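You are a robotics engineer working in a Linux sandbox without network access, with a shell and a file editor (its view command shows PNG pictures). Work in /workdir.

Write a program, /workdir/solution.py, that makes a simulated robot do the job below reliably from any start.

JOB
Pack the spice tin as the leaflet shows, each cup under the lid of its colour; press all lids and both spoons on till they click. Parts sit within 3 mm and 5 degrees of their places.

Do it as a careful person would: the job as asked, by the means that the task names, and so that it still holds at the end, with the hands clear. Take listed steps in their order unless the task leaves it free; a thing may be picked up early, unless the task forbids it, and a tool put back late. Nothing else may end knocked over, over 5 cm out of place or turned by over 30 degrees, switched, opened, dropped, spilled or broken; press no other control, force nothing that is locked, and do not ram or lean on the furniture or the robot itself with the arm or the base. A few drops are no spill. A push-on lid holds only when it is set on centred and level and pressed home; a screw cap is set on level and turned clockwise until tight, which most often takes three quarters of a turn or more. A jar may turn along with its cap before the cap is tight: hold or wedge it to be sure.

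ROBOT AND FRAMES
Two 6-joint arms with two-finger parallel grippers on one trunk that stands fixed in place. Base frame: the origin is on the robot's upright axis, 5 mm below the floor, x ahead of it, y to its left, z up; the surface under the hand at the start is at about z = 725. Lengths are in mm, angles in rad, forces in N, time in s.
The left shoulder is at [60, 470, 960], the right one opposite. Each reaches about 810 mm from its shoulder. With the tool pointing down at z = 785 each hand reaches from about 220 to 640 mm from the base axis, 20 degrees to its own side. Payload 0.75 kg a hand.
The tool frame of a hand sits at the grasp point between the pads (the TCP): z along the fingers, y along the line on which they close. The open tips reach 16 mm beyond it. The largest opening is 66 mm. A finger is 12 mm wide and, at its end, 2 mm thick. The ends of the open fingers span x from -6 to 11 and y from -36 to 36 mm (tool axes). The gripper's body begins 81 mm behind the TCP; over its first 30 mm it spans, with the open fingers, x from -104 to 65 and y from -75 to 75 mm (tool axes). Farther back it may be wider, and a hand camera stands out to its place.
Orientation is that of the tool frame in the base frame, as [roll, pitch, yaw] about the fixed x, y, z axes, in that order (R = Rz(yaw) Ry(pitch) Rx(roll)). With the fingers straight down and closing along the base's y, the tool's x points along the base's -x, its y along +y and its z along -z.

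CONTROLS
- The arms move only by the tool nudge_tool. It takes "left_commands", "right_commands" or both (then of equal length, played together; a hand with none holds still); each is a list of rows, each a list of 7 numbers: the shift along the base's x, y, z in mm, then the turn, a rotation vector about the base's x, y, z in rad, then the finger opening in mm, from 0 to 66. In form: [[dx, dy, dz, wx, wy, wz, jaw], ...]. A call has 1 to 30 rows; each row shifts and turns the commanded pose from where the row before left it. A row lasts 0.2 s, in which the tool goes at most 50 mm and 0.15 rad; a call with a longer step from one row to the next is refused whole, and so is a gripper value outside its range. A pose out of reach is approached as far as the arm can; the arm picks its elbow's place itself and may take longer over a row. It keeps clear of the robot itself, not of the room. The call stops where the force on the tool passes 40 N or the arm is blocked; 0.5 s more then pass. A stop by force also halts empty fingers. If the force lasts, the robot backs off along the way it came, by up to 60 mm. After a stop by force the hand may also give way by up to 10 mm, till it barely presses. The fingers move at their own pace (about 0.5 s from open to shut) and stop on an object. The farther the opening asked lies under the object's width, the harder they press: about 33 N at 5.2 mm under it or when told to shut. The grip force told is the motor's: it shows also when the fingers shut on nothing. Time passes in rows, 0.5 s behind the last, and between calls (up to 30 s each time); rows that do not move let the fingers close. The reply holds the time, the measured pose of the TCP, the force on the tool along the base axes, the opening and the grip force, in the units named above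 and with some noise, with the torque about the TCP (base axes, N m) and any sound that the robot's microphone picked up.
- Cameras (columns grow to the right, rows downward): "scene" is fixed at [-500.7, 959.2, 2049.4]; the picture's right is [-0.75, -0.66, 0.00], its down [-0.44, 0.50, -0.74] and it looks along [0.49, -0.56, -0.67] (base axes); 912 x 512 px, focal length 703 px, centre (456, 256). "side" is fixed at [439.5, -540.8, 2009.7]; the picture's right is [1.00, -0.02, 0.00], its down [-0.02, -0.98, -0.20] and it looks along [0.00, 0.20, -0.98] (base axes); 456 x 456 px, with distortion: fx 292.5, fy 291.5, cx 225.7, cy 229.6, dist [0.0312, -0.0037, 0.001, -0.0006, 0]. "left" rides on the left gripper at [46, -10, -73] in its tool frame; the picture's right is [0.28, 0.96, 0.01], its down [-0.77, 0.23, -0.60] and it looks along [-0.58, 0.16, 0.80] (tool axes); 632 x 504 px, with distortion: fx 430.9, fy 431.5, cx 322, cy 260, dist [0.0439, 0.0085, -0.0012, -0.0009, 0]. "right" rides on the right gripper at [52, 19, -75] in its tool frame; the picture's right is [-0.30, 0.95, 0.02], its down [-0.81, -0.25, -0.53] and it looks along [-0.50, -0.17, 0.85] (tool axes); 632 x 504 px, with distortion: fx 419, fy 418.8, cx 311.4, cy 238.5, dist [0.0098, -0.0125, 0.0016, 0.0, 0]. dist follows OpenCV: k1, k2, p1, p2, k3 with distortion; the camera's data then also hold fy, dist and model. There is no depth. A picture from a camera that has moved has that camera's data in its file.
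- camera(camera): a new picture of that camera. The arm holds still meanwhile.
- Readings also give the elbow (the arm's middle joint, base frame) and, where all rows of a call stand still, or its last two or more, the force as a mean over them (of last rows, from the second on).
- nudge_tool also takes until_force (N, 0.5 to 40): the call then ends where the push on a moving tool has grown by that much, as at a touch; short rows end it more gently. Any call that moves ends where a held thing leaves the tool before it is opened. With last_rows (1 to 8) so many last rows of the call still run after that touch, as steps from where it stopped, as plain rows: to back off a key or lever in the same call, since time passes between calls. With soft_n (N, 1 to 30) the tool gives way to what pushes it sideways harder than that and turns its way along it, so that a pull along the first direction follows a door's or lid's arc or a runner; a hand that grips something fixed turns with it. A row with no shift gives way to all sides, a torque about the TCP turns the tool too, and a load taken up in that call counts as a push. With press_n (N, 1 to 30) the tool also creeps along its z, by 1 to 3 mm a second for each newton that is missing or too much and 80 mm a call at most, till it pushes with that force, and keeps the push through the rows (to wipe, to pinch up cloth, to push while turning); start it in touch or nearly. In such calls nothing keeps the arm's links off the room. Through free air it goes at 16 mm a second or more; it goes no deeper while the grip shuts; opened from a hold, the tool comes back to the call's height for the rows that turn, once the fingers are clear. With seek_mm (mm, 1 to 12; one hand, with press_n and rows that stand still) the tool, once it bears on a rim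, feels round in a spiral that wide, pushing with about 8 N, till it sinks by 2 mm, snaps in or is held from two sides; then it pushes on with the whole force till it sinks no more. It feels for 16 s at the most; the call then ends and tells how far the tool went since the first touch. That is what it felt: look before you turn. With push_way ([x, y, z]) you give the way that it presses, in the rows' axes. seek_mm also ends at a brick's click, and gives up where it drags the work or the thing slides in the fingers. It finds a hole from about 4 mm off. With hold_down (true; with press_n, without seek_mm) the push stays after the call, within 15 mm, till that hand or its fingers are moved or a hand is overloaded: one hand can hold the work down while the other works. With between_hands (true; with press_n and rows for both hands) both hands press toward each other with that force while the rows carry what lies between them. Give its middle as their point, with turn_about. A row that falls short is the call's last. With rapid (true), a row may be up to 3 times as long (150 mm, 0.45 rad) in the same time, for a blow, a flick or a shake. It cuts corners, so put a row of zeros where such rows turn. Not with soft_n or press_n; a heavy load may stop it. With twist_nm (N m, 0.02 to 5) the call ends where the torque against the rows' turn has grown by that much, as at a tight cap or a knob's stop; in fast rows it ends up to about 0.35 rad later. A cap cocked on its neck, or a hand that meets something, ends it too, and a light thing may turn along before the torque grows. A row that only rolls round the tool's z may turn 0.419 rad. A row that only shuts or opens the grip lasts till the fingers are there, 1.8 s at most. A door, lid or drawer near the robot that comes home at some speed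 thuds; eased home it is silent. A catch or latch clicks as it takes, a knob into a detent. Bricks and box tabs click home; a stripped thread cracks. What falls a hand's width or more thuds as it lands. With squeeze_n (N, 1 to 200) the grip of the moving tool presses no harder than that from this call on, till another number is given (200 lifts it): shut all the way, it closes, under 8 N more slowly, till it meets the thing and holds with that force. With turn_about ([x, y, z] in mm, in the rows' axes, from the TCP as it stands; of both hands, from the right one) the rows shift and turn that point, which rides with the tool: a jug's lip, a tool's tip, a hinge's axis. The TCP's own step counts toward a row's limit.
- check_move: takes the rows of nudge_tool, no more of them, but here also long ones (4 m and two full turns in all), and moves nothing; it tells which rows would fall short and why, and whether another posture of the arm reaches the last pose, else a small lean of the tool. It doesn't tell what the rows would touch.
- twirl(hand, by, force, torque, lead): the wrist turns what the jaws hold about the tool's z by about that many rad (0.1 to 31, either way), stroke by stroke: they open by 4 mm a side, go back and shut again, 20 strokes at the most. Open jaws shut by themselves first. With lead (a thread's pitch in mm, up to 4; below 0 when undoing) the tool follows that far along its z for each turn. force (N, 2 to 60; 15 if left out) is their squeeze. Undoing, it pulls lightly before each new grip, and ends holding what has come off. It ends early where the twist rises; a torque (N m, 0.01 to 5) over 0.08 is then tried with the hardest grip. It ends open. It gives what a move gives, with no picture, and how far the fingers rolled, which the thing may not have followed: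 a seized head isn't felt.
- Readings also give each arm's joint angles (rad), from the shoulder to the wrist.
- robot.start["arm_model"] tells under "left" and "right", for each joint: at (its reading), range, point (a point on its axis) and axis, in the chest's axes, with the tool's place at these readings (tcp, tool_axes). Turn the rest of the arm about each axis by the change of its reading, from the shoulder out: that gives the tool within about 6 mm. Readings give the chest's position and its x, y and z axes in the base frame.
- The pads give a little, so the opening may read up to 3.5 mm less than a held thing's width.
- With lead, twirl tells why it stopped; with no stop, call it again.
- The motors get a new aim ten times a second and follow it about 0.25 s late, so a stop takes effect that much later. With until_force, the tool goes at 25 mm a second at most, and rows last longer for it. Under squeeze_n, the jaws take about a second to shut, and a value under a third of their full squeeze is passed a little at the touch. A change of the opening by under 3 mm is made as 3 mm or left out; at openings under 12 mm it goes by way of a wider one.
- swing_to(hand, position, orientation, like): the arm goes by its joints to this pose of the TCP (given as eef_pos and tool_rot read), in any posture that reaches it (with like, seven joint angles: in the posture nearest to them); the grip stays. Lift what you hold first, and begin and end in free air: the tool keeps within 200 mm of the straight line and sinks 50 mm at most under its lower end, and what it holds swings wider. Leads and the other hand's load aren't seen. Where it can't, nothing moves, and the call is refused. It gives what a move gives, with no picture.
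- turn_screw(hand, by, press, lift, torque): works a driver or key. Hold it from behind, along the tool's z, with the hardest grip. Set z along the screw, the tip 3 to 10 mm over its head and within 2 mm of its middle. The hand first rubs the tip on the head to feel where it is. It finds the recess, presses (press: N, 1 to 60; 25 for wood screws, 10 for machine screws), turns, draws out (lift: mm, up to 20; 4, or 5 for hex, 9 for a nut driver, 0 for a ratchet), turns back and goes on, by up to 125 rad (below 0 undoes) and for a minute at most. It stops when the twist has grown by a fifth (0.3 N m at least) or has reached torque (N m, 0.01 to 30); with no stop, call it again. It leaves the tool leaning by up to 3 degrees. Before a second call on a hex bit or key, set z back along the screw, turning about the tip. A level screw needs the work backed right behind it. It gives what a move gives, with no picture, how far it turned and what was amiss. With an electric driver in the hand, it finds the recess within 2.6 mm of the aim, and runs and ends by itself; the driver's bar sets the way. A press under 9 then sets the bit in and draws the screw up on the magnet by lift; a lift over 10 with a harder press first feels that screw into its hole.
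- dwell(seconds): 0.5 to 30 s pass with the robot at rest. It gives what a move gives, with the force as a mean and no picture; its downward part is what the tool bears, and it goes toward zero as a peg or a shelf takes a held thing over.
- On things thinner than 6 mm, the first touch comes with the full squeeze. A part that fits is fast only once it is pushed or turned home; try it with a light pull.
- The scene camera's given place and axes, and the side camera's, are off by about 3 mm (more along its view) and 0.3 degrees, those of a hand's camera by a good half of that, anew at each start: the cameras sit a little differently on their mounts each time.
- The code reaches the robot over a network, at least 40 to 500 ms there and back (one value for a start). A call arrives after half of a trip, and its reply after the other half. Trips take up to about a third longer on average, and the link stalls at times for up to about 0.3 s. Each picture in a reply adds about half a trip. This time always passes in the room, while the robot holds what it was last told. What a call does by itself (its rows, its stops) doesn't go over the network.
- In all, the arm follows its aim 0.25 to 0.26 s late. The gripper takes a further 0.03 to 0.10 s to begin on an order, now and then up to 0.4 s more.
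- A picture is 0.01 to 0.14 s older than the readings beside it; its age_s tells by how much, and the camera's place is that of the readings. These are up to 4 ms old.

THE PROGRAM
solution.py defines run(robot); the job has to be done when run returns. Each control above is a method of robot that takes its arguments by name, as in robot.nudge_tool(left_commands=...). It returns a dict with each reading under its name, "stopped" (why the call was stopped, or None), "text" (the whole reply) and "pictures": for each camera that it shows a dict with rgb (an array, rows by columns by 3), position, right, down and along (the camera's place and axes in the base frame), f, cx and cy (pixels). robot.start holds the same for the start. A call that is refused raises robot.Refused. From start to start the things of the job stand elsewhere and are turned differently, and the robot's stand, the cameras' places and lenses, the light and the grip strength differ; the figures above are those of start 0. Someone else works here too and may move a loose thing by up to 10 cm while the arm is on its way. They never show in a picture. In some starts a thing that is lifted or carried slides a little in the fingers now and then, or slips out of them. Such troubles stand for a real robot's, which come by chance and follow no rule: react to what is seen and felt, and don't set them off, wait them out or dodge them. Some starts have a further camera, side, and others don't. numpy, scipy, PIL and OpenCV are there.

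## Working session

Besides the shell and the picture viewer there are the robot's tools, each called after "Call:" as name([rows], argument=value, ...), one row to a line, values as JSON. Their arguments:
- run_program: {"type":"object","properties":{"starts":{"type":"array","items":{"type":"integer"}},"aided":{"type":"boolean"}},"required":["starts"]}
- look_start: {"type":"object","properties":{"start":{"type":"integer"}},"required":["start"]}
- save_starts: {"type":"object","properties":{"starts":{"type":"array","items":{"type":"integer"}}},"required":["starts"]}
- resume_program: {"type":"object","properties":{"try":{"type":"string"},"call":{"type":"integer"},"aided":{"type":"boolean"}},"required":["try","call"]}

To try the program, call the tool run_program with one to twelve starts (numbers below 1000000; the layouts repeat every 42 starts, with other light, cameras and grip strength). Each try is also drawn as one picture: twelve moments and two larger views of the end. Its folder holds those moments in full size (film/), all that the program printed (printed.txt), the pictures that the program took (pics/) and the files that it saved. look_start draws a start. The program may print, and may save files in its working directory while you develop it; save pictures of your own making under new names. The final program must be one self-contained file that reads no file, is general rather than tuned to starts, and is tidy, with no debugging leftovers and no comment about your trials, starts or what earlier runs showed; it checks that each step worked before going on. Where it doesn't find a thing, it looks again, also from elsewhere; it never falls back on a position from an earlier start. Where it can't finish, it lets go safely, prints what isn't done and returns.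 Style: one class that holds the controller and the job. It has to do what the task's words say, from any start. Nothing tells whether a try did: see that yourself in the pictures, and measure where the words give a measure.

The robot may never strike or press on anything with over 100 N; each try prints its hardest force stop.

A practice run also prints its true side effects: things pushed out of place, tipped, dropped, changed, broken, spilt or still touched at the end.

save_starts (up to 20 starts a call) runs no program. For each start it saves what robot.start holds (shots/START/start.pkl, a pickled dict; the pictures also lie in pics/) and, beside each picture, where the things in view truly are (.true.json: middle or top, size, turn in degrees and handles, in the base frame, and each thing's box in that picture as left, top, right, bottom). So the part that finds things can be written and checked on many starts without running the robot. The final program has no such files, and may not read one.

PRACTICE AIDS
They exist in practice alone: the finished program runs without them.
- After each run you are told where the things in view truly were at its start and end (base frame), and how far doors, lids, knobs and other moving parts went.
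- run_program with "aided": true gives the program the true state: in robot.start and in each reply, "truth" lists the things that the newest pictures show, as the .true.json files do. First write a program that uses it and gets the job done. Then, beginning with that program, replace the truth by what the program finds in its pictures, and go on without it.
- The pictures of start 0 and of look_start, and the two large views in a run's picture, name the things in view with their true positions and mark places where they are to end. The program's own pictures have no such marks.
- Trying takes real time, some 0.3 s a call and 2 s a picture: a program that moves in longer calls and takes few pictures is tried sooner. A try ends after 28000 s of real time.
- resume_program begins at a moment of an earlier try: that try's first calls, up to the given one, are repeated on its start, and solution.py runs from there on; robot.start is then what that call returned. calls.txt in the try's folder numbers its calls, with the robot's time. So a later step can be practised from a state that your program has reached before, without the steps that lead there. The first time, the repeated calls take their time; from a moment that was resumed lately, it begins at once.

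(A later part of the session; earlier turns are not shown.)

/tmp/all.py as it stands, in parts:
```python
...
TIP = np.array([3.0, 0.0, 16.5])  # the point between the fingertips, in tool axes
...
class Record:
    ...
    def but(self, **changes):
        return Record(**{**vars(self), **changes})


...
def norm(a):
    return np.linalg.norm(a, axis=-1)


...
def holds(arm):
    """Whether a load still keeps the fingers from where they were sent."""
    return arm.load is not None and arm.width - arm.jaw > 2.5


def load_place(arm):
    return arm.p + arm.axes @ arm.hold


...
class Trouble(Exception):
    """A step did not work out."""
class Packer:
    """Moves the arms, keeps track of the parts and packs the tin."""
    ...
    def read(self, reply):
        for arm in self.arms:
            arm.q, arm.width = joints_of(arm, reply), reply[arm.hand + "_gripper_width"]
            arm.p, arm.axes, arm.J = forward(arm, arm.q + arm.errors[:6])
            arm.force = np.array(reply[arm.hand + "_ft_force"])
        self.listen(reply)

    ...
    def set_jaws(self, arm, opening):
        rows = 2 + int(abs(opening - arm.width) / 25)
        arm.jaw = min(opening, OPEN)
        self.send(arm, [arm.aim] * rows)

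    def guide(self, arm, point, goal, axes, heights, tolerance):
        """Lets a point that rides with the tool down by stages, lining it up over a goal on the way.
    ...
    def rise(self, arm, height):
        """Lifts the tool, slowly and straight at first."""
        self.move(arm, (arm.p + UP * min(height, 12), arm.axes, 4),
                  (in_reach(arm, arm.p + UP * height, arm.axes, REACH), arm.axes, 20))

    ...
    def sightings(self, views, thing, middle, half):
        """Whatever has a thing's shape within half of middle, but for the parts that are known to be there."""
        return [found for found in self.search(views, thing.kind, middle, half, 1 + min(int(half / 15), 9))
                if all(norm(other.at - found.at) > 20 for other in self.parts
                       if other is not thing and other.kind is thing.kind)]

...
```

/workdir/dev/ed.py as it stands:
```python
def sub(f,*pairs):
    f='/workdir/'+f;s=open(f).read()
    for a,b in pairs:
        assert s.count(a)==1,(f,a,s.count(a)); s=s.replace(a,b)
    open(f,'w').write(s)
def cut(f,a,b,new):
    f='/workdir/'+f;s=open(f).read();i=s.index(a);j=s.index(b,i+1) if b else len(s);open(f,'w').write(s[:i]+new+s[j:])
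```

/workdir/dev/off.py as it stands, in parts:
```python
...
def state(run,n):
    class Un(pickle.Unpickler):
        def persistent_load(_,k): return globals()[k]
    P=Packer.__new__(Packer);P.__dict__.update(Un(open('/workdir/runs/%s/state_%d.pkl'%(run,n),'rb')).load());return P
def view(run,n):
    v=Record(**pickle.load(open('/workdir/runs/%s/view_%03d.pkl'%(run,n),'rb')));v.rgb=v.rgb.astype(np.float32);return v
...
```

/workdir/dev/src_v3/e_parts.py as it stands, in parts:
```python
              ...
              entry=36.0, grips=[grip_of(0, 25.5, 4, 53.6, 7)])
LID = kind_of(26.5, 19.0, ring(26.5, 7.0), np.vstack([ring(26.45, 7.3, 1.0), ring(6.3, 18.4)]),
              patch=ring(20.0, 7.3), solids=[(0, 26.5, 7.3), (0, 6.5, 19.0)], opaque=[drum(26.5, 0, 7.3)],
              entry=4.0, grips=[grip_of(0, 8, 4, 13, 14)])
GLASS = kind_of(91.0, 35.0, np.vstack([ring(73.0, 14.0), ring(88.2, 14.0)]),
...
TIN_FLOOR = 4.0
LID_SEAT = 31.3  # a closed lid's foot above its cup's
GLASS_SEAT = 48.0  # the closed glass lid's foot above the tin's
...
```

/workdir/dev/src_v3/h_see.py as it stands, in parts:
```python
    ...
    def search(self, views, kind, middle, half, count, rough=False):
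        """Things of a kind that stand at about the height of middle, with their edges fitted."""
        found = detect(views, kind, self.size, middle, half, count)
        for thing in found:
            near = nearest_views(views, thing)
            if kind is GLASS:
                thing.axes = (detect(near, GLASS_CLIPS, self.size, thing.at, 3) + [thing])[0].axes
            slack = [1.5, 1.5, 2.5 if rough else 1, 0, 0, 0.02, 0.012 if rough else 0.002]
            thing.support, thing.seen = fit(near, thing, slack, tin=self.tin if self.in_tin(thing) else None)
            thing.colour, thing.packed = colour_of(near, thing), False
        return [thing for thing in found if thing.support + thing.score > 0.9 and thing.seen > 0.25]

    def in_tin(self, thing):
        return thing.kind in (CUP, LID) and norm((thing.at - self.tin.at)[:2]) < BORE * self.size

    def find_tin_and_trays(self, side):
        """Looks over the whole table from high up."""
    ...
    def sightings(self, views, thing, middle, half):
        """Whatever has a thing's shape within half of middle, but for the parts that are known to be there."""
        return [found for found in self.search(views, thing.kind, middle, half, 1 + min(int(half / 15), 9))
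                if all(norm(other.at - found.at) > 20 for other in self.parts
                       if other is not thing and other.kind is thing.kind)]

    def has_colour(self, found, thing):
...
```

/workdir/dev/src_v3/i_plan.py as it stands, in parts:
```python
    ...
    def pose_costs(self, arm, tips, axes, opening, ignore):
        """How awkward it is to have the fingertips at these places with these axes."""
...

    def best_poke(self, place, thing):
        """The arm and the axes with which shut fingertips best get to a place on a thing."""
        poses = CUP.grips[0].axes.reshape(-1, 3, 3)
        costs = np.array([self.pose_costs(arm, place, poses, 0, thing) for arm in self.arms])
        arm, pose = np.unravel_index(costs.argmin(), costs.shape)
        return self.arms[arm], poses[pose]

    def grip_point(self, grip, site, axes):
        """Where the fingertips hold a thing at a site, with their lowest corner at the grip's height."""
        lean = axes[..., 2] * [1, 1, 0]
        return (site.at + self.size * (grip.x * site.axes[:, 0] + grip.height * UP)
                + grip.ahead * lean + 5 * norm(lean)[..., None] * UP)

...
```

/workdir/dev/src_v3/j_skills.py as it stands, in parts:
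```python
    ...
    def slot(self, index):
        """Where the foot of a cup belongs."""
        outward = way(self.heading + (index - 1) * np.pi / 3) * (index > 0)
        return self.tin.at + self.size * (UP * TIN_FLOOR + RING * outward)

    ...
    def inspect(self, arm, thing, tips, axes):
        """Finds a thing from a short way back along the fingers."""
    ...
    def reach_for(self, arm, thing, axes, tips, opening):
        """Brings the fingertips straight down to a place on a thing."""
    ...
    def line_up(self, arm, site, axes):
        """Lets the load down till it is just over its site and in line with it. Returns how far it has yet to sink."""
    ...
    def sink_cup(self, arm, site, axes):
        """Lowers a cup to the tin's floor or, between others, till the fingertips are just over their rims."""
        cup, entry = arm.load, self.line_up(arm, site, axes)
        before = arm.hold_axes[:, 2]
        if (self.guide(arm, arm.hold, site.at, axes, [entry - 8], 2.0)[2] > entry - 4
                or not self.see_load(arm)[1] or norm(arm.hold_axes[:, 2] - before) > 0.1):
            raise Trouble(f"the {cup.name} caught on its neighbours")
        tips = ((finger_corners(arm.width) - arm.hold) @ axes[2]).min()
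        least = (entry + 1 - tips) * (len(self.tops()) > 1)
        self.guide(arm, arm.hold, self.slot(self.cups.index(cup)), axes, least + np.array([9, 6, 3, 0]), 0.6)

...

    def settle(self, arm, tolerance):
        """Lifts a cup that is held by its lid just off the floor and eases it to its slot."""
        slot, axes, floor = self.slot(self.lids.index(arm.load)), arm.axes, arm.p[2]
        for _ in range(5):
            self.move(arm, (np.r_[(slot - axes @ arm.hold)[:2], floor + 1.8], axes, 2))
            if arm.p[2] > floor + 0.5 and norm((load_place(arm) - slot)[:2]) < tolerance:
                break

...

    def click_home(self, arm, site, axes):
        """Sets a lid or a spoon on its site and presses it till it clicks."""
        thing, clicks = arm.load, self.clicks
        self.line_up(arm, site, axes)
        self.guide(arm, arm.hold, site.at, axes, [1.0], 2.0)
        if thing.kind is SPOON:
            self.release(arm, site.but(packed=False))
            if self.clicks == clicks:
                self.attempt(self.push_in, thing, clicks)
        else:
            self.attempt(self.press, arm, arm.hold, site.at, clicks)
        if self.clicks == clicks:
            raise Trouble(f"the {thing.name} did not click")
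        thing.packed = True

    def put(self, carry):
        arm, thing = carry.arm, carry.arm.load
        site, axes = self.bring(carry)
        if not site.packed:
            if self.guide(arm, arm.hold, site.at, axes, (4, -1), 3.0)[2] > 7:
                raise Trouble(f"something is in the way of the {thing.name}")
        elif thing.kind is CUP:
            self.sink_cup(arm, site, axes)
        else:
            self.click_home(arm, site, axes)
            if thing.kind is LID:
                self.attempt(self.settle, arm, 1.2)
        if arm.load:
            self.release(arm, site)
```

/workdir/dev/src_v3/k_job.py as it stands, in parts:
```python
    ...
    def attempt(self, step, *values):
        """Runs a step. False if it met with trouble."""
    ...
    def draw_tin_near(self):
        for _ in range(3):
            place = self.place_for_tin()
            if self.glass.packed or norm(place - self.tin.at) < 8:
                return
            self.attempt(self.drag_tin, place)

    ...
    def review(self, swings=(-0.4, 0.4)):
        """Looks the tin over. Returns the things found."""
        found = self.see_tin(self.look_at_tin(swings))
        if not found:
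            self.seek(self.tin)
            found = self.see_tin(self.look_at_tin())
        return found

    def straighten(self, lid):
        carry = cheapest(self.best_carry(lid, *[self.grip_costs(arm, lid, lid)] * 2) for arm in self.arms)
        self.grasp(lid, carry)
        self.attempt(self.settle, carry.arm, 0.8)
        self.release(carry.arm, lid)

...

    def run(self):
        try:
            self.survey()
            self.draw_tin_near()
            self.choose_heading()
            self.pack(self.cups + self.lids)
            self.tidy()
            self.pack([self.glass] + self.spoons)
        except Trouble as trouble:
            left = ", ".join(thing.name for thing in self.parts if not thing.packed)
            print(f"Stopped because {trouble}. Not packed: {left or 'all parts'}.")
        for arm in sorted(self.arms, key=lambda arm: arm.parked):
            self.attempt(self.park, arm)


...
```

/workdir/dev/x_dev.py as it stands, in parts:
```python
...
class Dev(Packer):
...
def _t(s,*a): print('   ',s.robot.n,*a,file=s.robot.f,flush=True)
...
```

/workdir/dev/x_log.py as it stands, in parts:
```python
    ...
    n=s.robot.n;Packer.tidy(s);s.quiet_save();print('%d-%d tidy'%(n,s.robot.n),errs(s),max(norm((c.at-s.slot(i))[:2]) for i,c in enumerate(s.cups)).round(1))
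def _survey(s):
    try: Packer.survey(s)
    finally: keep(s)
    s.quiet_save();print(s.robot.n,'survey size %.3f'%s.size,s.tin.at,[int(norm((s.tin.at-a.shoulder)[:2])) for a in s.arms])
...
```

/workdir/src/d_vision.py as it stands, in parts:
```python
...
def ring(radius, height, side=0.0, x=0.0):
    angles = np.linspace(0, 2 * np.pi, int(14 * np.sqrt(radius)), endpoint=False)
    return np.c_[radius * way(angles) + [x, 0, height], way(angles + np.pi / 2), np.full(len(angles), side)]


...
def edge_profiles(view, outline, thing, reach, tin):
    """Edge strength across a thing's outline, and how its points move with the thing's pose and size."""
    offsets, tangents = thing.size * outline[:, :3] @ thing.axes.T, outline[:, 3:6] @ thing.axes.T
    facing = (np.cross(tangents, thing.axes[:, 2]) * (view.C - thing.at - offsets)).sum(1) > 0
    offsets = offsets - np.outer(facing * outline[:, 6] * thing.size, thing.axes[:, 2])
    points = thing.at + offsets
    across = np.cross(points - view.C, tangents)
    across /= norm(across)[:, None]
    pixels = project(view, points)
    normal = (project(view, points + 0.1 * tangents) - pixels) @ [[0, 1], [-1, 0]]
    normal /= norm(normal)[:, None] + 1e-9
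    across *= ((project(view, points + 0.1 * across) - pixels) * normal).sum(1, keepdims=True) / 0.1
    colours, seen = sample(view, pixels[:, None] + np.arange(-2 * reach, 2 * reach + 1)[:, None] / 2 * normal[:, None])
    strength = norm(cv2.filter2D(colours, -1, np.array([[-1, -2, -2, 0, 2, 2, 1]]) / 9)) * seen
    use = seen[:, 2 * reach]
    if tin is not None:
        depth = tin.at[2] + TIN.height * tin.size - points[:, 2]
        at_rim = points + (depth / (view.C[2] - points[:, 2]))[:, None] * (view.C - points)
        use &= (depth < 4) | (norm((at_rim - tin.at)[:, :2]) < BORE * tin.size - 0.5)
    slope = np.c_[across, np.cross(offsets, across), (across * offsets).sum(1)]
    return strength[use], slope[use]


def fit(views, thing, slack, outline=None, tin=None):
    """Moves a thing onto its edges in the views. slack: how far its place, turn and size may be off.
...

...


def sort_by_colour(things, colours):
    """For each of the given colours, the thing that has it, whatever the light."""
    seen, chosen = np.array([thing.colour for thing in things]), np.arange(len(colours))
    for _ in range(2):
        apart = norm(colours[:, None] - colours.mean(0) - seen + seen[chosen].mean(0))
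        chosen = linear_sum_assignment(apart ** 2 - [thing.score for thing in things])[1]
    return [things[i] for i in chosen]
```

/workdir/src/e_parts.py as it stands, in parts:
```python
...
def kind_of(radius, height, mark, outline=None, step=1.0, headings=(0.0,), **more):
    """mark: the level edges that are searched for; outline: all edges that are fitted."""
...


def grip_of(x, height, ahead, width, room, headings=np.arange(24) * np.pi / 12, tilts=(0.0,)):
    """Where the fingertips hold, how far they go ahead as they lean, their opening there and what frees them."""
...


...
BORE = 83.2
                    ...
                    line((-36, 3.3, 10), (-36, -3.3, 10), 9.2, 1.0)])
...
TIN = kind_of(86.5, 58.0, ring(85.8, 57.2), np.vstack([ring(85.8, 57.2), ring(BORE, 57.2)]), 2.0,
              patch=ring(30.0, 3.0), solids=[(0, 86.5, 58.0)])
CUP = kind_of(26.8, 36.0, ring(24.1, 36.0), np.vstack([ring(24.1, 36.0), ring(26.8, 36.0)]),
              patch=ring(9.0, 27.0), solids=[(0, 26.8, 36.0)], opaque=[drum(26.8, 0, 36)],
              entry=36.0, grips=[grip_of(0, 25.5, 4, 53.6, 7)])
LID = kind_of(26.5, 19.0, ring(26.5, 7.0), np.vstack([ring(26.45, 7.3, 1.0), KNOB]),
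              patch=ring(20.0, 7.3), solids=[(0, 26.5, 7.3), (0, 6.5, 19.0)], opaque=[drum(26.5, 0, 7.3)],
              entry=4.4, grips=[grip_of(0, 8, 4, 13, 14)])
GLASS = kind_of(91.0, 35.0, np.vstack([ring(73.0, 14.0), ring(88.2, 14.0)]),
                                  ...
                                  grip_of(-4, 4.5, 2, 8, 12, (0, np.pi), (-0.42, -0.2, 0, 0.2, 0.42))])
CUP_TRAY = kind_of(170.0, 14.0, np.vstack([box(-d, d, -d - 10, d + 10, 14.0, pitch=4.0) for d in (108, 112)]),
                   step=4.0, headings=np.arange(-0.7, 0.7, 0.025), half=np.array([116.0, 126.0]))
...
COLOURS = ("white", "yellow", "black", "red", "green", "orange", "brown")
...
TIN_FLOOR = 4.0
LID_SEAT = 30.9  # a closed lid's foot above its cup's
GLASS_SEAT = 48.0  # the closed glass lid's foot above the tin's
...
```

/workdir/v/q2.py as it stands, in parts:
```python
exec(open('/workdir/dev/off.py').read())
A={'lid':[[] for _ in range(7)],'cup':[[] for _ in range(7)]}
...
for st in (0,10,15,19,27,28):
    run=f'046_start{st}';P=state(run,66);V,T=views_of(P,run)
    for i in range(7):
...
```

```bash
cd /workdir && cat > v/e1.py <<'E'
exec(open('/workdir/dev/ed.py').read())
sub('src/e_parts.py',
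 ('TIN = kind_of(','KNOB = ring(6.3, 18.4)\nTIN = kind_of('),
 ('ring(26.45, 7.3, 1.0), ring(6.3, 18.4)]','ring(26.45, 7.3, 1.0), KNOB]'),
 ('entry=4.0, grips','entry=4.4, grips'),
 ('LID_SEAT = 31.3','LID_SEAT = 30.9'))
sub('src/d_vision.py',
 ('def sort_by_colour(','''def knob_share(views, lid):
    """How much of a lid's knob lies on edges. An open cup shows the same rim, but no knob."""
    shares, seen = np.transpose([fit([view], lid.but(), [0.5, 0.5, 0.3, 0, 0, 0, 0], KNOB) for view in views])
    return shares @ seen / (seen.sum() + 1e-3)


def sort_by_colour('''))
E
python v/e1.py; cat > v/q3.py <<'E'
exec(open('/workdir/dev/off.py').read())
import re
for st in (0,10,15,16,19,24,27,28):
    run=f'046_start{st}';out=[]
    vs=sorted(int(f[-7:-4].replace('_','')) if f[-8]=='_' else int(f[-8:-4]) for f in glob.glob(f'runs/{run}/view_*.pkl'))
    for l in open(f'runs/{run}/trace.txt'):
        m=re.match(r'\s*(\d+) TRANSFER (\w+) lid',l)
        if m and m[2]!='glass':
            n=int(m[1])
            try: P=state(run,n)
            except Exception: continue
            t=P.lids[COLOURS.index(m[2])];v=view(run,min(k for k in vs if k>n))
            f=P.sightings([v],t,t.at,12)
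            out.append('%s %s'%(m[2][:2],'%.2f'%knob_share([v],f[0]) if f else '-'))
    print(st,' '.join(out))
E
python v/q3.py
```

```text
0 wh 0.74 wh 0.00 ye 0.83 ye 0.86 bl 0.74 bl 0.74 re 0.83 re 0.74 gr 0.86 gr 0.77 gr 0.83 or 0.83 or 0.91 br 0.83 br 0.80
10 wh 0.74 ye 0.88 bl 0.66 re 0.77 gr 0.86 or 0.88 br 0.94
15 wh 0.83 ye 0.88 bl 0.63 re 0.60 gr 0.49 or 0.83 br 0.83
16 wh 0.26 ye 0.77 bl 0.80 bl - re 0.88 re 0.54 gr 0.94 or 0.94 br 0.86
19 wh 0.91 ye 0.86 bl 0.43 re 1.00 gr 0.91 or 0.88 br -
24 wh 0.71 ye 0.88 bl 1.00 re 0.66 gr 0.83 or 0.88 br 0.91
27 wh 0.86 wh 0.74 ye 0.91 ye 0.80 bl 0.71 bl 0.86 bl - bl 0.06 bl 0.14 bl 0.17 bl 0.14
28 wh 0.71 ye 0.60 bl 0.57 bl - re 0.77 re 0.83 gr 0.77 or 0.69 br 0.77
```

```bash
cd /workdir && cat > v/e2.py <<'E'
exec(open('/workdir/dev/ed.py').read())
sub('src/d_vision.py',
 ('''        use &= (depth < 4) | (norm((at_rim - tin.at)[:, :2]) < BORE * tin.size - 0.5)
''','''        through_mouth, within = (norm((place - tin.at)[..., :2]) < BORE * tin.size - 0.5 for place in (at_rim, thing.at))
        use &= (depth < 4) | (through_mouth == within)
'''))
sub('src/h_see.py',
 ('tin=self.tin if self.in_tin(thing) else None)','tin=self.tin)'),
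 ('''    def in_tin(self, thing):
        return thing.kind in (CUP, LID) and norm((thing.at - self.tin.at)[:2]) < BORE * self.size

''',''),
 ('''        return [found for found in self.search(views, thing.kind, middle, half, 1 + min(int(half / 15), 9))
                if all(norm(other.at - found.at) > 20 for other in self.parts
                       if other is not thing and other.kind is thing.kind)]
''','''        def is_other(found):
            if thing.kind is LID and norm((found.at - self.tin.at)[:2]) < BORE and knob_share(views, found) < 0.55:
                return True
            return any(norm(other.at - found.at) < 20 for other in self.parts if other is not thing and other.kind is thing.kind)

        return [found for found in self.search(views, thing.kind, middle, half, 1 + int(half / 15)) if not is_other(found)]
'''))
sub('src/j_skills.py',
 ('''    def settle(self, arm, tolerance):''','''    def settle(self, arm):'''),
 ('floor + 1.8], axes, 2))','floor + 2.5], axes, 2))'),
 ('if arm.p[2] > floor + 0.5 and norm((load_place(arm) - slot)[:2]) < tolerance:','if arm.p[2] > floor + 1.3 and norm((load_place(arm) - slot)[:2]) < 1.2:'),
 ('self.attempt(self.settle, arm, 1.2)','self.attempt(self.settle, arm)'),
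 ('def click_home(self, arm, site, axes):','def click_home(self, arm, site, axes, leeway):'),
 ('''        self.line_up(arm, site, axes)
        self.guide(arm, arm.hold, site.at, axes, [1.0], 2.0)
''','''        entry = self.line_up(arm, site, axes)
        if self.guide(arm, arm.hold, site.at, axes, [1.0], 2.0)[2] > entry + leeway and thing.kind is LID:
            raise Trouble(f"the {thing.name} caught on the rim")
'''),
 ('def put(self, carry):','def put(self, carry, leeway=0.0):'),
 ('self.click_home(arm, site, axes)','self.click_home(arm, site, axes, leeway)'))
sub('src/k_job.py',
 ('''        for _ in range(3):
            if holds(carry.arm):
                self.attempt(self.put, carry)
''','''        for leeway in (-0.8, -0.2, 2.0):
            if holds(carry.arm):
                self.attempt(self.put, carry, leeway)
'''))
cut('src/k_job.py','    def straighten(','    def run(self)','''    def off_slot(self, lid):
        return (lid.at - self.slot(self.lids.index(lid))) * [1, 1, 0]

    def straighten(self, lid):
        """Slides a closed cup to its slot: the fingers stand round the knob and close till one has pushed it there."""
        poses, knob = NUDGE.axes.reshape(-1, 3, 3), NUDGE.width * self.size
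        askew = norm(np.cross(poses[:, :, 1], self.off_slot(lid)))
        arm, axes = self.best_pose(self.grip_point(NUDGE, lid, poses), lid, knob + NUDGE.room, 10 * askew ** 2)
        self.inspect(arm, lid, self.grip_point(NUDGE, lid, axes), axes)
        side = axes[:, 1] * np.sign(self.off_slot(lid) @ axes[:, 1])
        home = self.grip_point(NUDGE, lid, axes) - self.off_slot(lid) @ side * side
        self.reach_for(arm, lid, axes, home + 1.5 * side, knob + NUDGE.room)
        self.set_jaws(arm, knob + 2 * max((arm.p + arm.axes @ TIP - home) @ side, 0))
        self.set_jaws(arm, knob + NUDGE.room)
        self.rise(arm, 40)

    def tidy(self):
        """Eases cups that stand off their slots back to them."""
        for tolerance in np.linspace(1.0, 1.8, 14):
            self.review()
            lid = max(self.lids, key=lambda lid: norm(self.off_slot(lid)))
            if norm(self.off_slot(lid)) < tolerance:
                return
            self.attempt(self.straighten, lid)

''')
cut('src/i_plan.py','    def best_poke(','    def grip_point(','''    def best_pose(self, tips, thing, opening=0.0, penalties=0.0):
        """The arm and the axes with which the fingertips best get to a place on a thing."""
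        costs = np.array([self.pose_costs(arm, tips, POSES, opening, thing) + penalties for arm in self.arms])
        arm, pose = np.unravel_index(costs.argmin(), costs.shape)
        return self.arms[arm], POSES[pose]

''')
sub('src/k_job.py',
 ('''        poses, knob = NUDGE.axes.reshape(-1, 3, 3), NUDGE.width * self.size
        askew = norm(np.cross(poses[:, :, 1], self.off_slot(lid)))
''','''        knob, askew = NUDGE.width * self.size, norm(np.cross(POSES[:, :, 1], self.off_slot(lid)))
'''),('lid, poses), lid,','lid, POSES), lid,'))
s=open('/workdir/src/j_skills.py').read().replace('best_poke','best_pose');open('/workdir/src/j_skills.py','w').write(s)
sub('src/e_parts.py',('CUP_TRAY = kind_of','NUDGE = grip_of(0, 12, 4, 12.6, 14)  # round a lid\'s knob, clear of its disc\nPOSES = NUDGE.axes.reshape(-1, 3, 3)\nCUP_TRAY = kind_of'))
sub('dev/x_log.py',('def _survey(s):','''def _straighten(s,lid):
    n=s.robot.n;e=s.off_slot(lid);_t(s,'STRAIGHTEN',lid.name,e,np.array([s.off_slot(l)[:2] for l in s.lids]).ravel())
    Packer.straighten(s,lid);_t(s,'SEEN',s.off_slot(lid));print('%s%.1f'%(lid.name[:2],norm(e)),end=' ')
Dev.straighten=_straighten
def _survey(s):'''))
E
python v/e2.py && python dev/build.py x_dev.py x_log.py && grep -n "in_tin" src/*.py; python - <<'E'
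import re,glob
for f in sorted(glob.glob('/workdir/runs/046_*/trace.txt')):
    cur=None;o=[]
    for l in open(f):
        m=re.search(r'TRANSFER (.*)',l)
        if m: cur=m[1]
        m=re.search(r'PRESS0 \[(.*?)\]',l)
        if m and cur.endswith('lid') and 'glass' not in cur: o.append(m[1].split()[2])
    print(f.split('/')[-2],' '.join(o))
E
```

```text
046_start0 1.5 3.2 4.5 2.4 3.9 1.1 2.7 4.8 1.5
046_start10 4.4 1.2 0.1 0.8 3.5 1.7 1.8 0.7 1.
046_start15 0.7 0.8 3.3 1.9 0.3 0.9 1.8
046_start16 1.3 1.5 1.2 1.5 1. 3.6 2.9
046_start19 2. 2.1 2.9 0.9 2.6 3.2 1.6 1.7
046_start24 1.1 4. 2.3 4.2 1.3 4.5 2.6 1.2
046_start27 1.9 1.9
046_start28 2.5 3.2 2.5 2. 1.4 2. 1.7 1.6
```

Call:
run_program(starts=[27,18,21,25,29,11,34,3], aided=true)

```text
start 27: the program ran to its end; ended at 1876 s after 1039 calls; force stops 0; side effects: none; picture: runs/049_start27/film.png
truly, at the start (base frame, mm): round spice tin middle [510.0, -111.0, 745.0], turned -175.0 degrees; salt cup middle [589.0, -425.0, 739.0], turned -111.0 degrees; turmeric cup middle [582.0, -261.0, 739.0], turned -107.0 degrees; mustard cup middle [576.0, -332.0, 739.0], turned -54.0 degrees; chilli cup middle [638.0, -293.0, 739.0], turned -122.0 degrees; cardamom cup middle [517.0, -282.0, 739.0], turned -62.0 degrees; masala cup middle [514.0, -374.0, 739.0], turned -163.0 degrees; cumin cup middle [637.0, -379.0, 739.0], turned -73.0 degrees; white cup lid middle [564.0, 404.0, 730.0], turned -66.0 degrees; yellow cup lid middle [515.0, 270.0, 730.0], turned 50.0 degrees; black cup lid middle [610.0, 345.0, 730.0], turned 147.0 degrees; red cup lid middle [479.0, 386.0, 730.0], turned 52.0 degrees; green cup lid middle [475.0, 324.0, 730.0], turned -76.0 degrees; orange cup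 lid middle [543.0, 337.0, 730.0], turned 128.0 degrees; brown cup lid middle [590.0, 285.0, 730.0], turned -163.0 degrees; glass tin lid middle [590.0, 153.0, 738.0], turned 169.0 degrees
truly, at the end (base frame, mm): round spice tin middle [468.0, -80.0, 745.0], turned -177.0 degrees; salt cup middle [469.0, -80.0, 738.0], turned -67.0 degrees; turmeric cup middle [424.0, -108.0, 738.0], turned -95.0 degrees; mustard cup middle [469.0, -132.0, 738.0], turned 17.0 degrees; chilli cup middle [513.0, -105.0, 738.0], turned -150.0 degrees; cardamom cup middle [512.0, -55.0, 738.0], turned -45.0 degrees; masala cup middle [470.0, -28.0, 738.0], turned -91.0 degrees; cumin cup middle [424.0, -55.0, 738.0], turned -116.0 degrees; white cup lid middle [469.0, -80.0, 760.0], turned -117.0 degrees; yellow cup lid middle [424.0, -108.0, 760.0], turned 1.0 degrees; black cup lid middle [469.0, -132.0, 760.0], turned 147.0 degrees; red cup lid middle [513.0, -105.0, 760.0], turned 23.0 degrees; green cup lid middle [512.0, -55.0, 760.0], turned -105.0 degrees; orange cup lid middle [470.0, -28.0, 760.0], turned 52.0 degrees; brown cup lid middle [424.0, -55.0, 760.0], turned 168.0 degrees; glass tin lid middle [468.0, -80.0, 780.0], turned -148.0 degrees
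66 survey size 0.951 [ 515.3 -105.3  714.6] [583, 733]
  seek 76 80 tin [ 7.3 -6.3 -0.3]
  seek 90 94 tin [ 4.  -3.7 -0.5]
123 wh r0/12 ; 152 ye r0/12 0.0; 191 bl r0/6 0.3; 230 re r1/36 1.4; 259 gr r1/36 1.8; 298 or r1/36 2.3; 309 br r1/24 >; 
 T 309 fingers missed the brown cup
  seek 312 316 brown cup [17.8 91.  -0.6]
316 br r1/24 >; 
 T 316 brown cup was moved
345 br r2/36 2.3; 364 wh l7/0 >; 399 wh r3/48 1.8; 418 ye l7/0 >; 457 ye r3/48 2.3; 476 bl l7/12 >; 
 T 497 black lid caught on the rim
523 bl r3/48 2.9; 542 re l7/0 >; 572 re r3/48 2.9; 591 gr l7/0 >; 621 gr r3/48 2.9; 651 or l3/42 2.8; 
 T 685 brown lid caught on the rim
705 br l3/42 4.2; br4.2 wh3.6 wh3.6 wh3.6 wh3.6 br2.9 br2.9 br2.7 br2.9 ye2.5 ye2.6 ye2.5 br2.3 br2.3 705-916 tidy 2.8 2.2
944 gl l10/54 [ 0.  0. 45.]; 
 T 972 second spoon lies off its place

 T 972 second spoon did not click
972 se l7/48 >; 983 se r5/0 >; 
 T 983 fingers missed the second spoon
994 se r6/0 >; 
 T 994 fingers missed the second spoon
1005 se r6/0 >; 
 T 1005 fingers missed the second spoon
1016 se r5/0 >; 
 T 1016 fingers missed the second spoon
1027 se r5/0 >; 
 T 1027 fingers missed the second spoon
1038 se r5/0 >; 
 T 1038 fingers missed the second spoon
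Stopped because the fingers missed the second spoon. Not packed: first spoon, second spoon.
END 1039 1875.7

start 18: the program ran to its end; ended at 283 s after 101 calls; force stops 0; side effects: none; picture: runs/049_start18/film.png
truly, at the start (base frame, mm): round spice tin middle [494.0, -105.0, 757.0], turned -98.0 degrees; salt cup middle [541.0, -315.0, 750.0], turned -172.0 degrees; turmeric cup middle [448.0, -363.0, 750.0], turned 134.0 degrees; mustard cup middle [498.0, -410.0, 750.0], turned -81.0 degrees; chilli cup middle [381.0, -311.0, 750.0], turned -55.0 degrees; cardamom cup middle [446.0, -457.0, 750.0], turned -84.0 degrees; masala cup middle [458.0, -285.0, 750.0], turned -64.0 degrees; cumin cup middle [373.0, -411.0, 750.0], turned -150.0 degrees; white cup lid middle [425.0, 336.0, 741.0], turned -120.0 degrees; yellow cup lid middle [457.0, 275.0, 741.0], turned 155.0 degrees; black cup lid middle [501.0, 350.0, 741.0], turned -30.0 degrees; red cup lid middle [452.0, 402.0, 741.0], turned -47.0 degrees; green cup lid middle [347.0, 335.0, 741.0], turned -147.0 degrees; orange cup lid middle [368.0, 398.0, 741.0], turned 121.0 degrees; brown cup lid middle [393.0, 254.0, 741.0], turned -24.0 degrees; glass tin lid middle [470.0, 125.0, 750.0], turned -46.0 degrees
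truly, at the end (base frame, mm): round spice tin middle [494.0, -105.0, 757.0], turned -98.0 degrees; salt cup middle [541.0, -315.0, 750.0], turned -172.0 degrees; turmeric cup middle [448.0, -363.0, 750.0], turned 134.0 degrees; mustard cup middle [498.0, -410.0, 750.0], turned -81.0 degrees; chilli cup middle [381.0, -311.0, 750.0], turned -55.0 degrees; cardamom cup middle [446.0, -457.0, 750.0], turned -84.0 degrees; masala cup middle [458.0, -285.0, 750.0], turned -64.0 degrees; cumin cup middle [373.0, -411.0, 750.0], turned -150.0 degrees; white cup lid middle [425.0, 336.0, 741.0], turned -120.0 degrees; yellow cup lid middle [457.0, 275.0, 741.0], turned 155.0 degrees; black cup lid middle [501.0, 350.0, 741.0], turned -30.0 degrees; red cup lid middle [452.0, 402.0, 741.0], turned -47.0 degrees; green cup lid middle [347.0, 335.0, 741.0], turned -147.0 degrees; orange cup lid middle [368.0, 398.0, 741.0], turned 121.0 degrees; brown cup lid middle [393.0, 254.0, 741.0], turned -24.0 degrees; glass tin lid middle [470.0, 125.0, 750.0], turned -46.0 degrees
Stopped because only 0 cups, 0 lids and 0 spoons were found. Not packed: all parts.
END 101 282.5

start 21: the program ran to its end; ended at 1606 s after 933 calls; force stops 0; side effects: none; picture: runs/049_start21/film.png
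truly, at the start (base frame, mm): round spice tin middle [503.0, -89.0, 737.0], turned -83.0 degrees; salt cup middle [429.0, -294.0, 731.0], turned -171.0 degrees; turmeric cup middle [383.0, -227.0, 731.0], turned -107.0 degrees; mustard cup middle [446.0, -222.0, 731.0], turned 34.0 degrees; chilli cup middle [518.0, -327.0, 731.0], turned 43.0 degrees; cardamom cup middle [424.0, -369.0, 731.0], turned 111.0 degrees; masala cup middle [361.0, -327.0, 731.0], turned -13.0 degrees; cumin cup middle [532.0, -260.0, 731.0], turned -168.0 degrees; white cup lid middle [505.0, 390.0, 723.0], turned -101.0 degrees; yellow cup lid middle [651.0, 363.0, 723.0], turned -133.0 degrees; black cup lid middle [541.0, 445.0, 723.0], turned -89.0 degrees; red cup lid middle [593.0, 307.0, 723.0], turned 135.0 degrees; green cup lid middle [510.0, 310.0, 723.0], turned 102.0 degrees; orange cup lid middle [574.0, 383.0, 723.0], turned 25.0 degrees; brown cup lid middle [610.0, 442.0, 723.0], turned 113.0 degrees; glass tin lid middle [560.0, 177.0, 730.0], turned 111.0 degrees
truly, at the end (base frame, mm): round spice tin middle [423.0, -55.0, 737.0], turned -84.0 degrees; salt cup middle [423.0, -57.0, 731.0], turned -156.0 degrees; turmeric cup middle [469.0, -30.0, 731.0], turned -105.0 degrees; mustard cup middle [424.0, -5.0, 731.0], turned 94.0 degrees; chilli cup middle [378.0, -30.0, 731.0], turned -1.0 degrees; cardamom cup middle [379.0, -84.0, 731.0], turned 127.0 degrees; masala cup middle [424.0, -109.0, 731.0], turned 48.0 degrees; cumin cup middle [469.0, -81.0, 731.0], turned 134.0 degrees; white cup lid middle [423.0, -57.0, 752.0], turned -101.0 degrees; yellow cup lid middle [469.0, -30.0, 752.0], turned -160.0 degrees; black cup lid middle [424.0, -5.0,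 752.0], turned -149.0 degrees; red cup lid middle [378.0, -30.0, 752.0], turned 90.0 degrees; green cup lid middle [379.0, -84.0, 752.0], turned 88.0 degrees; orange cup lid middle [424.0, -109.0, 752.0], turned 24.0 degrees; brown cup lid middle [469.0, -81.0, 752.0], turned 85.0 degrees; glass tin lid middle [423.0, -55.0, 772.0], turned 30.0 degrees
66 survey size 0.942 [499.2 -88.5 711.1] [581, 710]
  seek 76 80 tin [ 7.3 -6.4 -0.4]
  seek 90 94 tin [ 3.3 -1.1 -0.7]
122 wh r0/6 ; 155 ye r1/24 1.4; 184 bl r1/24 1.4; 218 re r0/6 1.4; 246 gr r0/6 1.4; 275 or r0/6 1.5; 314 br r1/12 1.7; 355 wh l3/42 1.7; 389 ye l3/48 1.8; 425 bl l2/24 1.9; 465 re l2/24 1.9; 496 gr l3/42 2.5; 
 T 516 orange lid caught on the rim
541 or l7/54 2.6; 559 br l10/6 >; 593 br r3/48 2.5; bl2.2 bl2.2 bl1.9 bl2.0 bl1.9 bl2.1   seek 690 694 tin [ 0.1 -0.6 -0. ]
bl2.1 bl2.1   seek 725 729 tin [ 0.  -0.7  0.2]
bl2.1 bl2.1   seek 760 764 tin [-0.9 -1.  -0.1]
bl2.2 bl2.2 bl2.2 bl2.2 593-818 tidy 2.5 2.1
852 gl l2/42 [ 0.  0. 45.]; 889 fi l5/48 ok; 932 se l4/48 ok; END 933 1606.2

start 25: the program ran to its end; ended at 1840 s after 1131 calls; force stops 0; side effects: none; picture: runs/049_start25/film.png
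truly, at the start (base frame, mm): round spice tin middle [585.0, -143.0, 748.0], turned -72.0 degrees; salt cup middle [527.0, -367.0, 741.0], turned 56.0 degrees; turmeric cup middle [656.0, -320.0, 741.0], turned 172.0 degrees; mustard cup middle [549.0, -443.0, 741.0], turned -47.0 degrees; chilli cup middle [674.0, -424.0, 741.0], turned -100.0 degrees; cardamom cup middle [607.0, -402.0, 741.0], turned -173.0 degrees; masala cup middle [582.0, -285.0, 741.0], turned -108.0 degrees; cumin cup middle [625.0, -473.0, 741.0], turned 127.0 degrees; white cup lid middle [345.0, 331.0, 732.0], turned -106.0 degrees; yellow cup lid middle [425.0, 224.0, 732.0], turned 87.0 degrees; black cup lid middle [380.0, 272.0, 732.0], turned -121.0 degrees; red cup lid middle [521.0, 301.0, 732.0], turned -141.0 degrees; green cup lid middle [457.0, 360.0, 732.0], turned 83.0 degrees; orange cup lid middle [444.0, 287.0, 732.0], turned -127.0 degrees; brown cup lid middle [493.0, 229.0, 732.0], turned -170.0 degrees; glass tin lid middle [514.0, 75.0, 741.0], turned -48.0 degrees
truly, at the end (base frame, mm): round spice tin middle [543.0, -154.0, 748.0], turned -72.0 degrees; salt cup middle [545.0, -154.0, 741.0], turned 72.0 degrees; turmeric cup middle [544.0, -94.0, 741.0], turned -127.0 degrees; mustard cup middle [494.0, -125.0, 741.0], turned -76.0 degrees; chilli cup middle [494.0, -184.0, 741.0], turned -70.0 degrees; cardamom cup middle [545.0, -211.0, 741.0], turned -79.0 degrees; masala cup middle [596.0, -182.0, 741.0], turned -168.0 degrees; cumin cup middle [594.0, -125.0, 741.0], turned 171.0 degrees; white cup lid middle [545.0, -154.0, 765.0], turned 134.0 degrees; yellow cup lid middle [544.0, -94.0, 765.0], turned 117.0 degrees; black cup lid middle [494.0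, -125.0, 765.0], turned 149.0 degrees; red cup lid middle [494.0, -184.0, 765.0], turned 113.0 degrees; green cup lid middle [545.0, -211.0, 765.0], turned 84.0 degrees; orange cup lid middle [596.0, -182.0, 765.0], turned -109.0 degrees; brown cup lid middle [594.0, -125.0, 765.0], turned -169.0 degrees; glass tin lid middle [543.0, -154.0, 787.0], turned -89.0 degrees
66 survey size 1.051 [ 576.7 -145.1  715.5] [610, 803]
  seek 76 80 tin [2.3 2.4 0.6]
109 wh r0/12 ; 141 ye r1/30 1.4; 170 bl r1/18 1.8; 209 re r1/30 2.1; 242 gr r0/18 2.2; 275 or r1/30 2.2; 311 br r2/42 2.5; 330 wh l9/54 >; 
 T 365 white lid caught on the rim
390 wh r1/12 2.4; 409 ye l10/54 >; 446 ye r1/30 2.0; 
 T 462 thing is in the way of the black lid
471 bl l9/54 >; 
 T 502 black lid caught on the rim
527 bl r1/6 2.0; 546 re l9/54 >; 
 T 580 red lid caught on the rim
605 re r1/0 2.0; 624 gr l9/54 >; 658 gr r1/0 2.1; 677 or l10/54 >; 726 or r1/24 2.2; 745 br l11/54 >; 772 br r2/36 2.1; br2.3 wh2.3 bl2.4 wh2.2 wh2.3 wh2.4 wh2.4 bl2.6 bl2.4 bl2.0 bl2.3 bl1.9 bl2.0 772-971 tidy 1.9 1.8
990 gl l17/24 >; 1032 gl r12/60 [ 0.  0. 50.]; 1051 fi l8/20 >; 1091 fi r4/48 ok; 1130 se r6/30 ok; END 1131 1839.8

start 29: the program ran to its end; ended at 1523 s after 978 calls; force stops 0; side effects: none; picture: runs/049_start29/film.png
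truly, at the start (base frame, mm): round spice tin middle [457.0, 65.0, 743.0], turned -93.0 degrees; salt cup middle [487.0, -129.0, 736.0], turned -172.0 degrees; turmeric cup middle [544.0, -184.0, 736.0], turned 54.0 degrees; mustard cup middle [459.0, -280.0, 736.0], turned -48.0 degrees; chilli cup middle [374.0, -228.0, 736.0], turned 52.0 degrees; cardamom cup middle [389.0, -144.0, 736.0], turned -45.0 degrees; masala cup middle [463.0, -211.0, 736.0], turned 58.0 degrees; cumin cup middle [533.0, -259.0, 736.0], turned -67.0 degrees; white cup lid middle [448.0, 427.0, 728.0], turned 166.0 degrees; yellow cup lid middle [411.0, 559.0, 728.0], turned -6.0 degrees; black cup lid middle [402.0, 493.0, 728.0], turned 163.0 degrees; red cup lid middle [515.0, 440.0, 728.0], turned 160.0 degrees; green cup lid middle [462.0, 504.0, 728.0], turned -45.0 degrees; orange cup lid middle [482.0, 573.0, 728.0], turned 157.0 degrees; brown cup lid middle [531.0, 518.0, 728.0], turned 19.0 degrees; glass tin lid middle [517.0, 295.0, 736.0], turned 170.0 degrees
truly, at the end (base frame, mm): round spice tin middle [457.0, 88.0, 743.0], turned -94.0 degrees; salt cup middle [458.0, 87.0, 736.0], turned -142.0 degrees; turmeric cup middle [507.0, 113.0, 736.0], turned 160.0 degrees; mustard cup middle [459.0, 143.0, 736.0], turned -49.0 degrees; chilli cup middle [410.0, 117.0, 736.0], turned 112.0 degrees; cardamom cup middle [409.0, 63.0, 736.0], turned -14.0 degrees; masala cup middle [455.0, 33.0, 736.0], turned 73.0 degrees; cumin cup middle [503.0, 59.0, 736.0], turned -8.0 degrees; white cup lid middle [458.0, 87.0, 758.0], turned 120.0 degrees; yellow cup lid middle [507.0, 113.0, 758.0], turned -64.0 degrees; black cup lid middle [459.0, 143.0, 758.0], turned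 118.0 degrees; red cup lid middle [410.0, 117.0, 758.0], turned 117.0 degrees; green cup lid middle [409.0, 63.0, 758.0], turned -90.0 degrees; orange cup lid middle [455.0, 33.0, 758.0], turned 95.0 degrees; brown cup lid middle [503.0, 59.0, 758.0], turned -27.0 degrees; glass tin lid middle [457.0, 88.0, 779.0], turned -153.0 degrees
66 survey size 0.986 [459.1  68.8 715.7] [670, 565]
  seek 77 81 tin [ 1.4 -1.3  0.6]
100 wh r4/6 >;   seek 111 115 tin [-4.2 -3.4  0.5]
149 wh l0/6 ; 168 ye r5/12 >; 207 ye l1/24 1.0; 226 bl r4/6 >; 260 bl l0/12 1.0; 279 re r4/6 >; 314 re l0/12 1.3; 353 gr r4/42 2.9; 372 or r5/6 >; 402 or l1/24 2.0; 421 br r5/6 >; 451 br l1/30 2.1; 488 wh l1/6 2.1; 521 ye l1/12 2.3; 558 bl l1/0 2.2; 588 re l1/0 1.5; 620 gr l1/0 1.6; 648 or l1/18 1.6; 685 br l2/30 1.8; bl2.4 bl2.4 bl2.4 bl2.4 bl2.2 bl2.2 bl2.2 bl2.3 bl2.2 bl2.2 bl2.2 685-854 tidy 1.6 1.3
882 gl l0/6 [ 0.  0. 47.]; 891 fi l3/18 >; 
 T 891 fingers did not get down to the first spoon
933 fi l3/24 ok; 977 se l2/6 ok; END 978 1523.3

start 11: the program ran to its end; ended at 1526 s after 791 calls; force stops 0; side effects: none; picture: runs/049_start11/film.png
truly, at the start (base frame, mm): round spice tin middle [294.0, -59.0, 755.0], turned 109.0 degrees; salt cup middle [499.0, -338.0, 747.0], turned 110.0 degrees; turmeric cup middle [341.0, -355.0, 747.0], turned -119.0 degrees; mustard cup middle [392.0, -217.0, 747.0], turned -127.0 degrees; chilli cup middle [339.0, -277.0, 747.0], turned -56.0 degrees; cardamom cup middle [426.0, -285.0, 747.0], turned 114.0 degrees; masala cup middle [477.0, -240.0, 747.0], turned 60.0 degrees; cumin cup middle [437.0, -370.0, 747.0], turned -138.0 degrees; white cup lid middle [292.0, 386.0, 739.0], turned 35.0 degrees; yellow cup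 lid middle [364.0, 394.0, 739.0], turned 96.0 degrees; black cup lid middle [333.0, 335.0, 739.0], turned -75.0 degrees; red cup lid middle [211.0, 378.0, 739.0], turned -145.0 degrees; green cup lid middle [242.0, 442.0, 739.0], turned -129.0 degrees; orange cup lid middle [315.0, 454.0, 739.0], turned 119.0 degrees; brown cup lid middle [272.0, 312.0, 739.0], turned 148.0 degrees; glass tin lid middle [340.0, 163.0, 747.0], turned -146.0 degrees
truly, at the end (base frame, mm): round spice tin middle [296.0, -60.0, 755.0], turned 109.0 degrees; salt cup middle [296.0, -59.0, 747.0], turned 154.0 degrees; turmeric cup middle [239.0, -62.0, 747.0], turned -135.0 degrees; mustard cup middle [269.0, -110.0, 747.0], turned -82.0 degrees; chilli cup middle [326.0, -110.0, 747.0], turned 33.0 degrees; cardamom cup middle [355.0, -59.0, 747.0], turned 82.0 degrees; masala cup middle [324.0, -9.0, 747.0], turned 104.0 degrees; cumin cup middle [266.0, -10.0, 747.0], turned -33.0 degrees; white cup lid middle [296.0, -59.0, 771.0], turned -84.0 degrees; yellow cup lid middle [239.0, -62.0, 771.0], turned 33.0 degrees; black cup lid middle [269.0, -110.0, 771.0], turned 151.0 degrees; red cup lid middle [326.0, -110.0, 771.0], turned -42.0 degrees; green cup lid middle [355.0, -59.0, 771.0], turned -24.0 degrees; orange cup lid middle [324.0, -9.0, 771.0], turned 89.0 degrees; brown cup lid middle [266.0, -10.0, 771.0], turned 109.0 degrees; glass tin lid middle [296.0, -60.0, 793.0], turned -176.0 degrees
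66 survey size 1.040 [298.5 -57.7 725.6] [476, 579]
95 wh r0/0 ; 124 ye r0/12 1.0; 153 bl r0/18 1.0; 187 re r0/12 1.1; 215 gr r0/12 1.2; 244 or r0/24 2.3; 273 br r1/6 2.3; 305 wh l1/18 2.0; 337 ye l1/6 1.5; 371 bl l2/36 1.3; 
 T 392 red lid caught on the rim
415 re l3/42 2.2; 445 gr l3/30 2.1; 484 or l1/6 2.0; 516 br l1/0 1.5; re1.5 re1.6 re1.5 re1.5 re1.5 re1.6 re1.5 re1.5 516-641 tidy 1.2 1.4
673 gl l0/18 [ 0.  0. 49.]; 691 se l7/42 >; 726 se l2/6 ok; 745 fi l9/48 >; 790 fi l3/24 ok; END 791 1525.7

start 34: the program ran to its end; ended at 1192 s after 739 calls; force stops 0; side effects: none; picture: runs/049_start34/film.png
truly, at the start (base frame, mm): round spice tin middle [376.0, 39.0, 755.0], turned 5.0 degrees; salt cup middle [393.0, -190.0, 749.0], turned 93.0 degrees; turmeric cup middle [459.0, -118.0, 749.0], turned -140.0 degrees; mustard cup middle [329.0, -221.0, 749.0], turned 127.0 degrees; chilli cup middle [380.0, -124.0, 749.0], turned -141.0 degrees; cardamom cup middle [413.0, -256.0, 749.0], turned 53.0 degrees; masala cup middle [478.0, -234.0, 749.0], turned -57.0 degrees; cumin cup middle [310.0, -143.0, 749.0], turned -104.0 degrees; white cup lid middle [323.0, 433.0, 740.0], turned 18.0 degrees; yellow cup lid middle [407.0, 556.0, 740.0], turned -37.0 degrees; black cup lid middle [437.0, 492.0, 740.0], turned -102.0 degrees; red cup lid middle [323.0, 556.0, 740.0], turned 51.0 degrees; green cup lid middle [390.0, 451.0, 740.0], turned -135.0 degrees; orange cup lid middle [279.0, 507.0, 740.0], turned -98.0 degrees; brown cup lid middle [357.0, 503.0, 740.0], turned -29.0 degrees; glass tin lid middle [383.0, 296.0, 748.0], turned -177.0 degrees
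truly, at the end (base frame, mm): round spice tin middle [324.0, 26.0, 755.0], turned 8.0 degrees; salt cup middle [324.0, 26.0, 748.0], turned 107.0 degrees; turmeric cup middle [272.0, 10.0, 748.0], turned -170.0 degrees; mustard cup middle [312.0, -29.0, 748.0], turned 158.0 degrees; chilli cup middle [365.0, -12.0, 748.0], turned -51.0 degrees; cardamom cup middle [377.0, 41.0, 748.0], turned 38.0 degrees; masala cup middle [336.0, 80.0, 748.0], turned 3.0 degrees; cumin cup middle [284.0, 62.0, 748.0], turned -58.0 degrees; white cup lid middle [324.0, 26.0, 771.0], turned -26.0 degrees; yellow cup lid middle [272.0, 10.0, 771.0], turned -109.0 degrees; black cup lid middle [312.0, -29.0, 771.0], turned -162.0 degrees; red cup lid middle [365.0, -12.0, 771.0], turned -80.0 degrees; green cup lid middle [377.0, 41.0, 771.0], turned 165.0 degrees; orange cup lid middle [336.0, 80.0, 771.0], turned -170.0 degrees; brown cup lid middle [284.0, 62.0, 771.0], turned -88.0 degrees; glass tin lid middle [324.0, 26.0, 792.0], turned -162.0 degrees
66 survey size 0.998 [374.8  39.8 725.5] [598, 533]
  seek 77 81 tin [8.6 3.8 0.4]
125 wh r0/12 ; 161 ye r0/0 1.4; 192 bl r0/12 1.4; 223 re r0/12 1.4; 235 gr r1/30 >; 
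 T 235 fingers missed the green cup
  seek 238 242 green cup [-20.9  84.9  -0.4]
242 gr r1/30 >; 
 T 242 green cup was moved
276 gr r1/30 1.4; 307 or r1/36 2.1; 345 br r2/30 2.1; 377 wh l1/0 1.5; 412 ye l1/0 1.9; 447 bl l1/12 1.8; 474 re l1/12 1.5; 518 gr l1/0 1.9; 559 or l1/6 1.7; 597 br l1/0 1.4; wh1.3 wh1.2 597-635 tidy 1.4 1.1
666 gl l0/0 [ 0.  0. 48.]; 702 se l3/12 ok; 738 fi l2/0 ok; END 739 1192.5

start 3: the program ran to its end; ended at 1525 s after 941 calls; force stops 0; side effects: none; picture: runs/049_start3/film.png
truly, at the start (base frame, mm): round spice tin middle [448.0, -84.0, 742.0], turned -97.0 degrees; salt cup middle [500.0, -393.0, 736.0], turned -80.0 degrees; turmeric cup middle [504.0, -311.0, 736.0], turned 41.0 degrees; mustard cup middle [423.0, -298.0, 736.0], turned 124.0 degrees; chilli cup middle [354.0, -295.0, 736.0], turned -139.0 degrees; cardamom cup middle [413.0, -361.0, 736.0], turned 95.0 degrees; masala cup middle [360.0, -419.0, 736.0], turned -165.0 degrees; cumin cup middle [414.0, -466.0, 736.0], turned -151.0 degrees; white cup lid middle [412.0, 385.0, 727.0], turned -138.0 degrees; yellow cup lid middle [345.0, 388.0, 727.0], turned -80.0 degrees; black cup lid middle [461.0, 326.0, 727.0], turned 33.0 degrees; red cup lid middle [386.0, 330.0, 727.0], turned 15.0 degrees; green cup lid middle [306.0, 333.0, 727.0], turned 143.0 degrees; orange cup lid middle [426.0, 277.0, 727.0], turned -131.0 degrees; brown cup lid middle [340.0, 267.0, 727.0], turned -84.0 degrees; glass tin lid middle [418.0, 120.0, 735.0], turned 124.0 degrees
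truly, at the end (base frame, mm): round spice tin middle [332.0, -73.0, 742.0], turned -100.0 degrees; salt cup middle [333.0, -73.0, 735.0], turned -36.0 degrees; turmeric cup middle [281.0, -86.0, 735.0], turned 40.0 degrees; mustard cup middle [318.0, -125.0, 735.0], turned 169.0 degrees; chilli cup middle [370.0, -111.0, 735.0], turned -35.0 degrees; cardamom cup middle [384.0, -60.0, 735.0], turned 94.0 degrees; masala cup middle [346.0, -20.0, 735.0], turned -105.0 degrees; cumin cup middle [294.0, -33.0, 735.0], turned 164.0 degrees; white cup lid middle [333.0, -73.0, 757.0], turned 116.0 degrees; yellow cup lid middle [281.0, -86.0, 757.0], turned -65.0 degrees; black cup lid middle [318.0, -125.0, 757.0], turned 47.0 degrees; red cup lid middle [370.0, -111.0, 757.0], turned 44.0 degrees; green cup lid middle [384.0, -60.0, 757.0], turned 41.0 degrees; orange cup lid middle [346.0, -20.0, 757.0], turned -162.0 degrees; brown cup lid middle [294.0, -33.0, 757.0], turned -114.0 degrees; glass tin lid middle [332.0, -73.0, 777.0], turned 14.0 degrees
66 survey size 0.969 [447.5 -83.4 713.2] [547, 675]
  seek 76 80 tin [ 5.4 -0.9  0.2]
  seek 90 94 tin [ 5.9 -0.3 -0. ]
128 wh r0/0 ; 157 ye r0/0 1.0; 190 bl r0/12 1.3; 224 re r0/12 1.3; 258 gr r0/6 2.1; 291 or r0/6 2.6; 320 br r1/12 2.7; 355 wh l2/30 2.3; 385 ye l2/24 2.4; 
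 T 405 black lid caught on the rim

 T 416 black lid caught on the rim
443 bl l3/48 2.3; 473 re l4/48 1.3; 
 T 497 green lid caught on the rim

 T 516 green lid could not be lined up

 T 550 green lid did not click
  seek 564 569 green lid [ 1.4 -1.   0.8]
569 gr l2/36 >; 604 gr l2/36 2.4; 642 or l1/12 2.4; 671 br l1/6 2.5; bl1.5 bl1.7 bl1.7 bl1.7 bl1.7 bl1.7 671-766 tidy 2.0 1.3
796 gl l1/30 [ 0.  0. 46.]; 814 fi l10/20 >;   seek 840 844 first spoon [-2.1 16.6  1.8]

 T 844 first spoon was moved

 T 844 first spoon did not click
844 fi l2/18 >; 881 fi r2/0 ok; 900 se l9/20 >; 940 se l3/30 ok; END 941 1524.7
```

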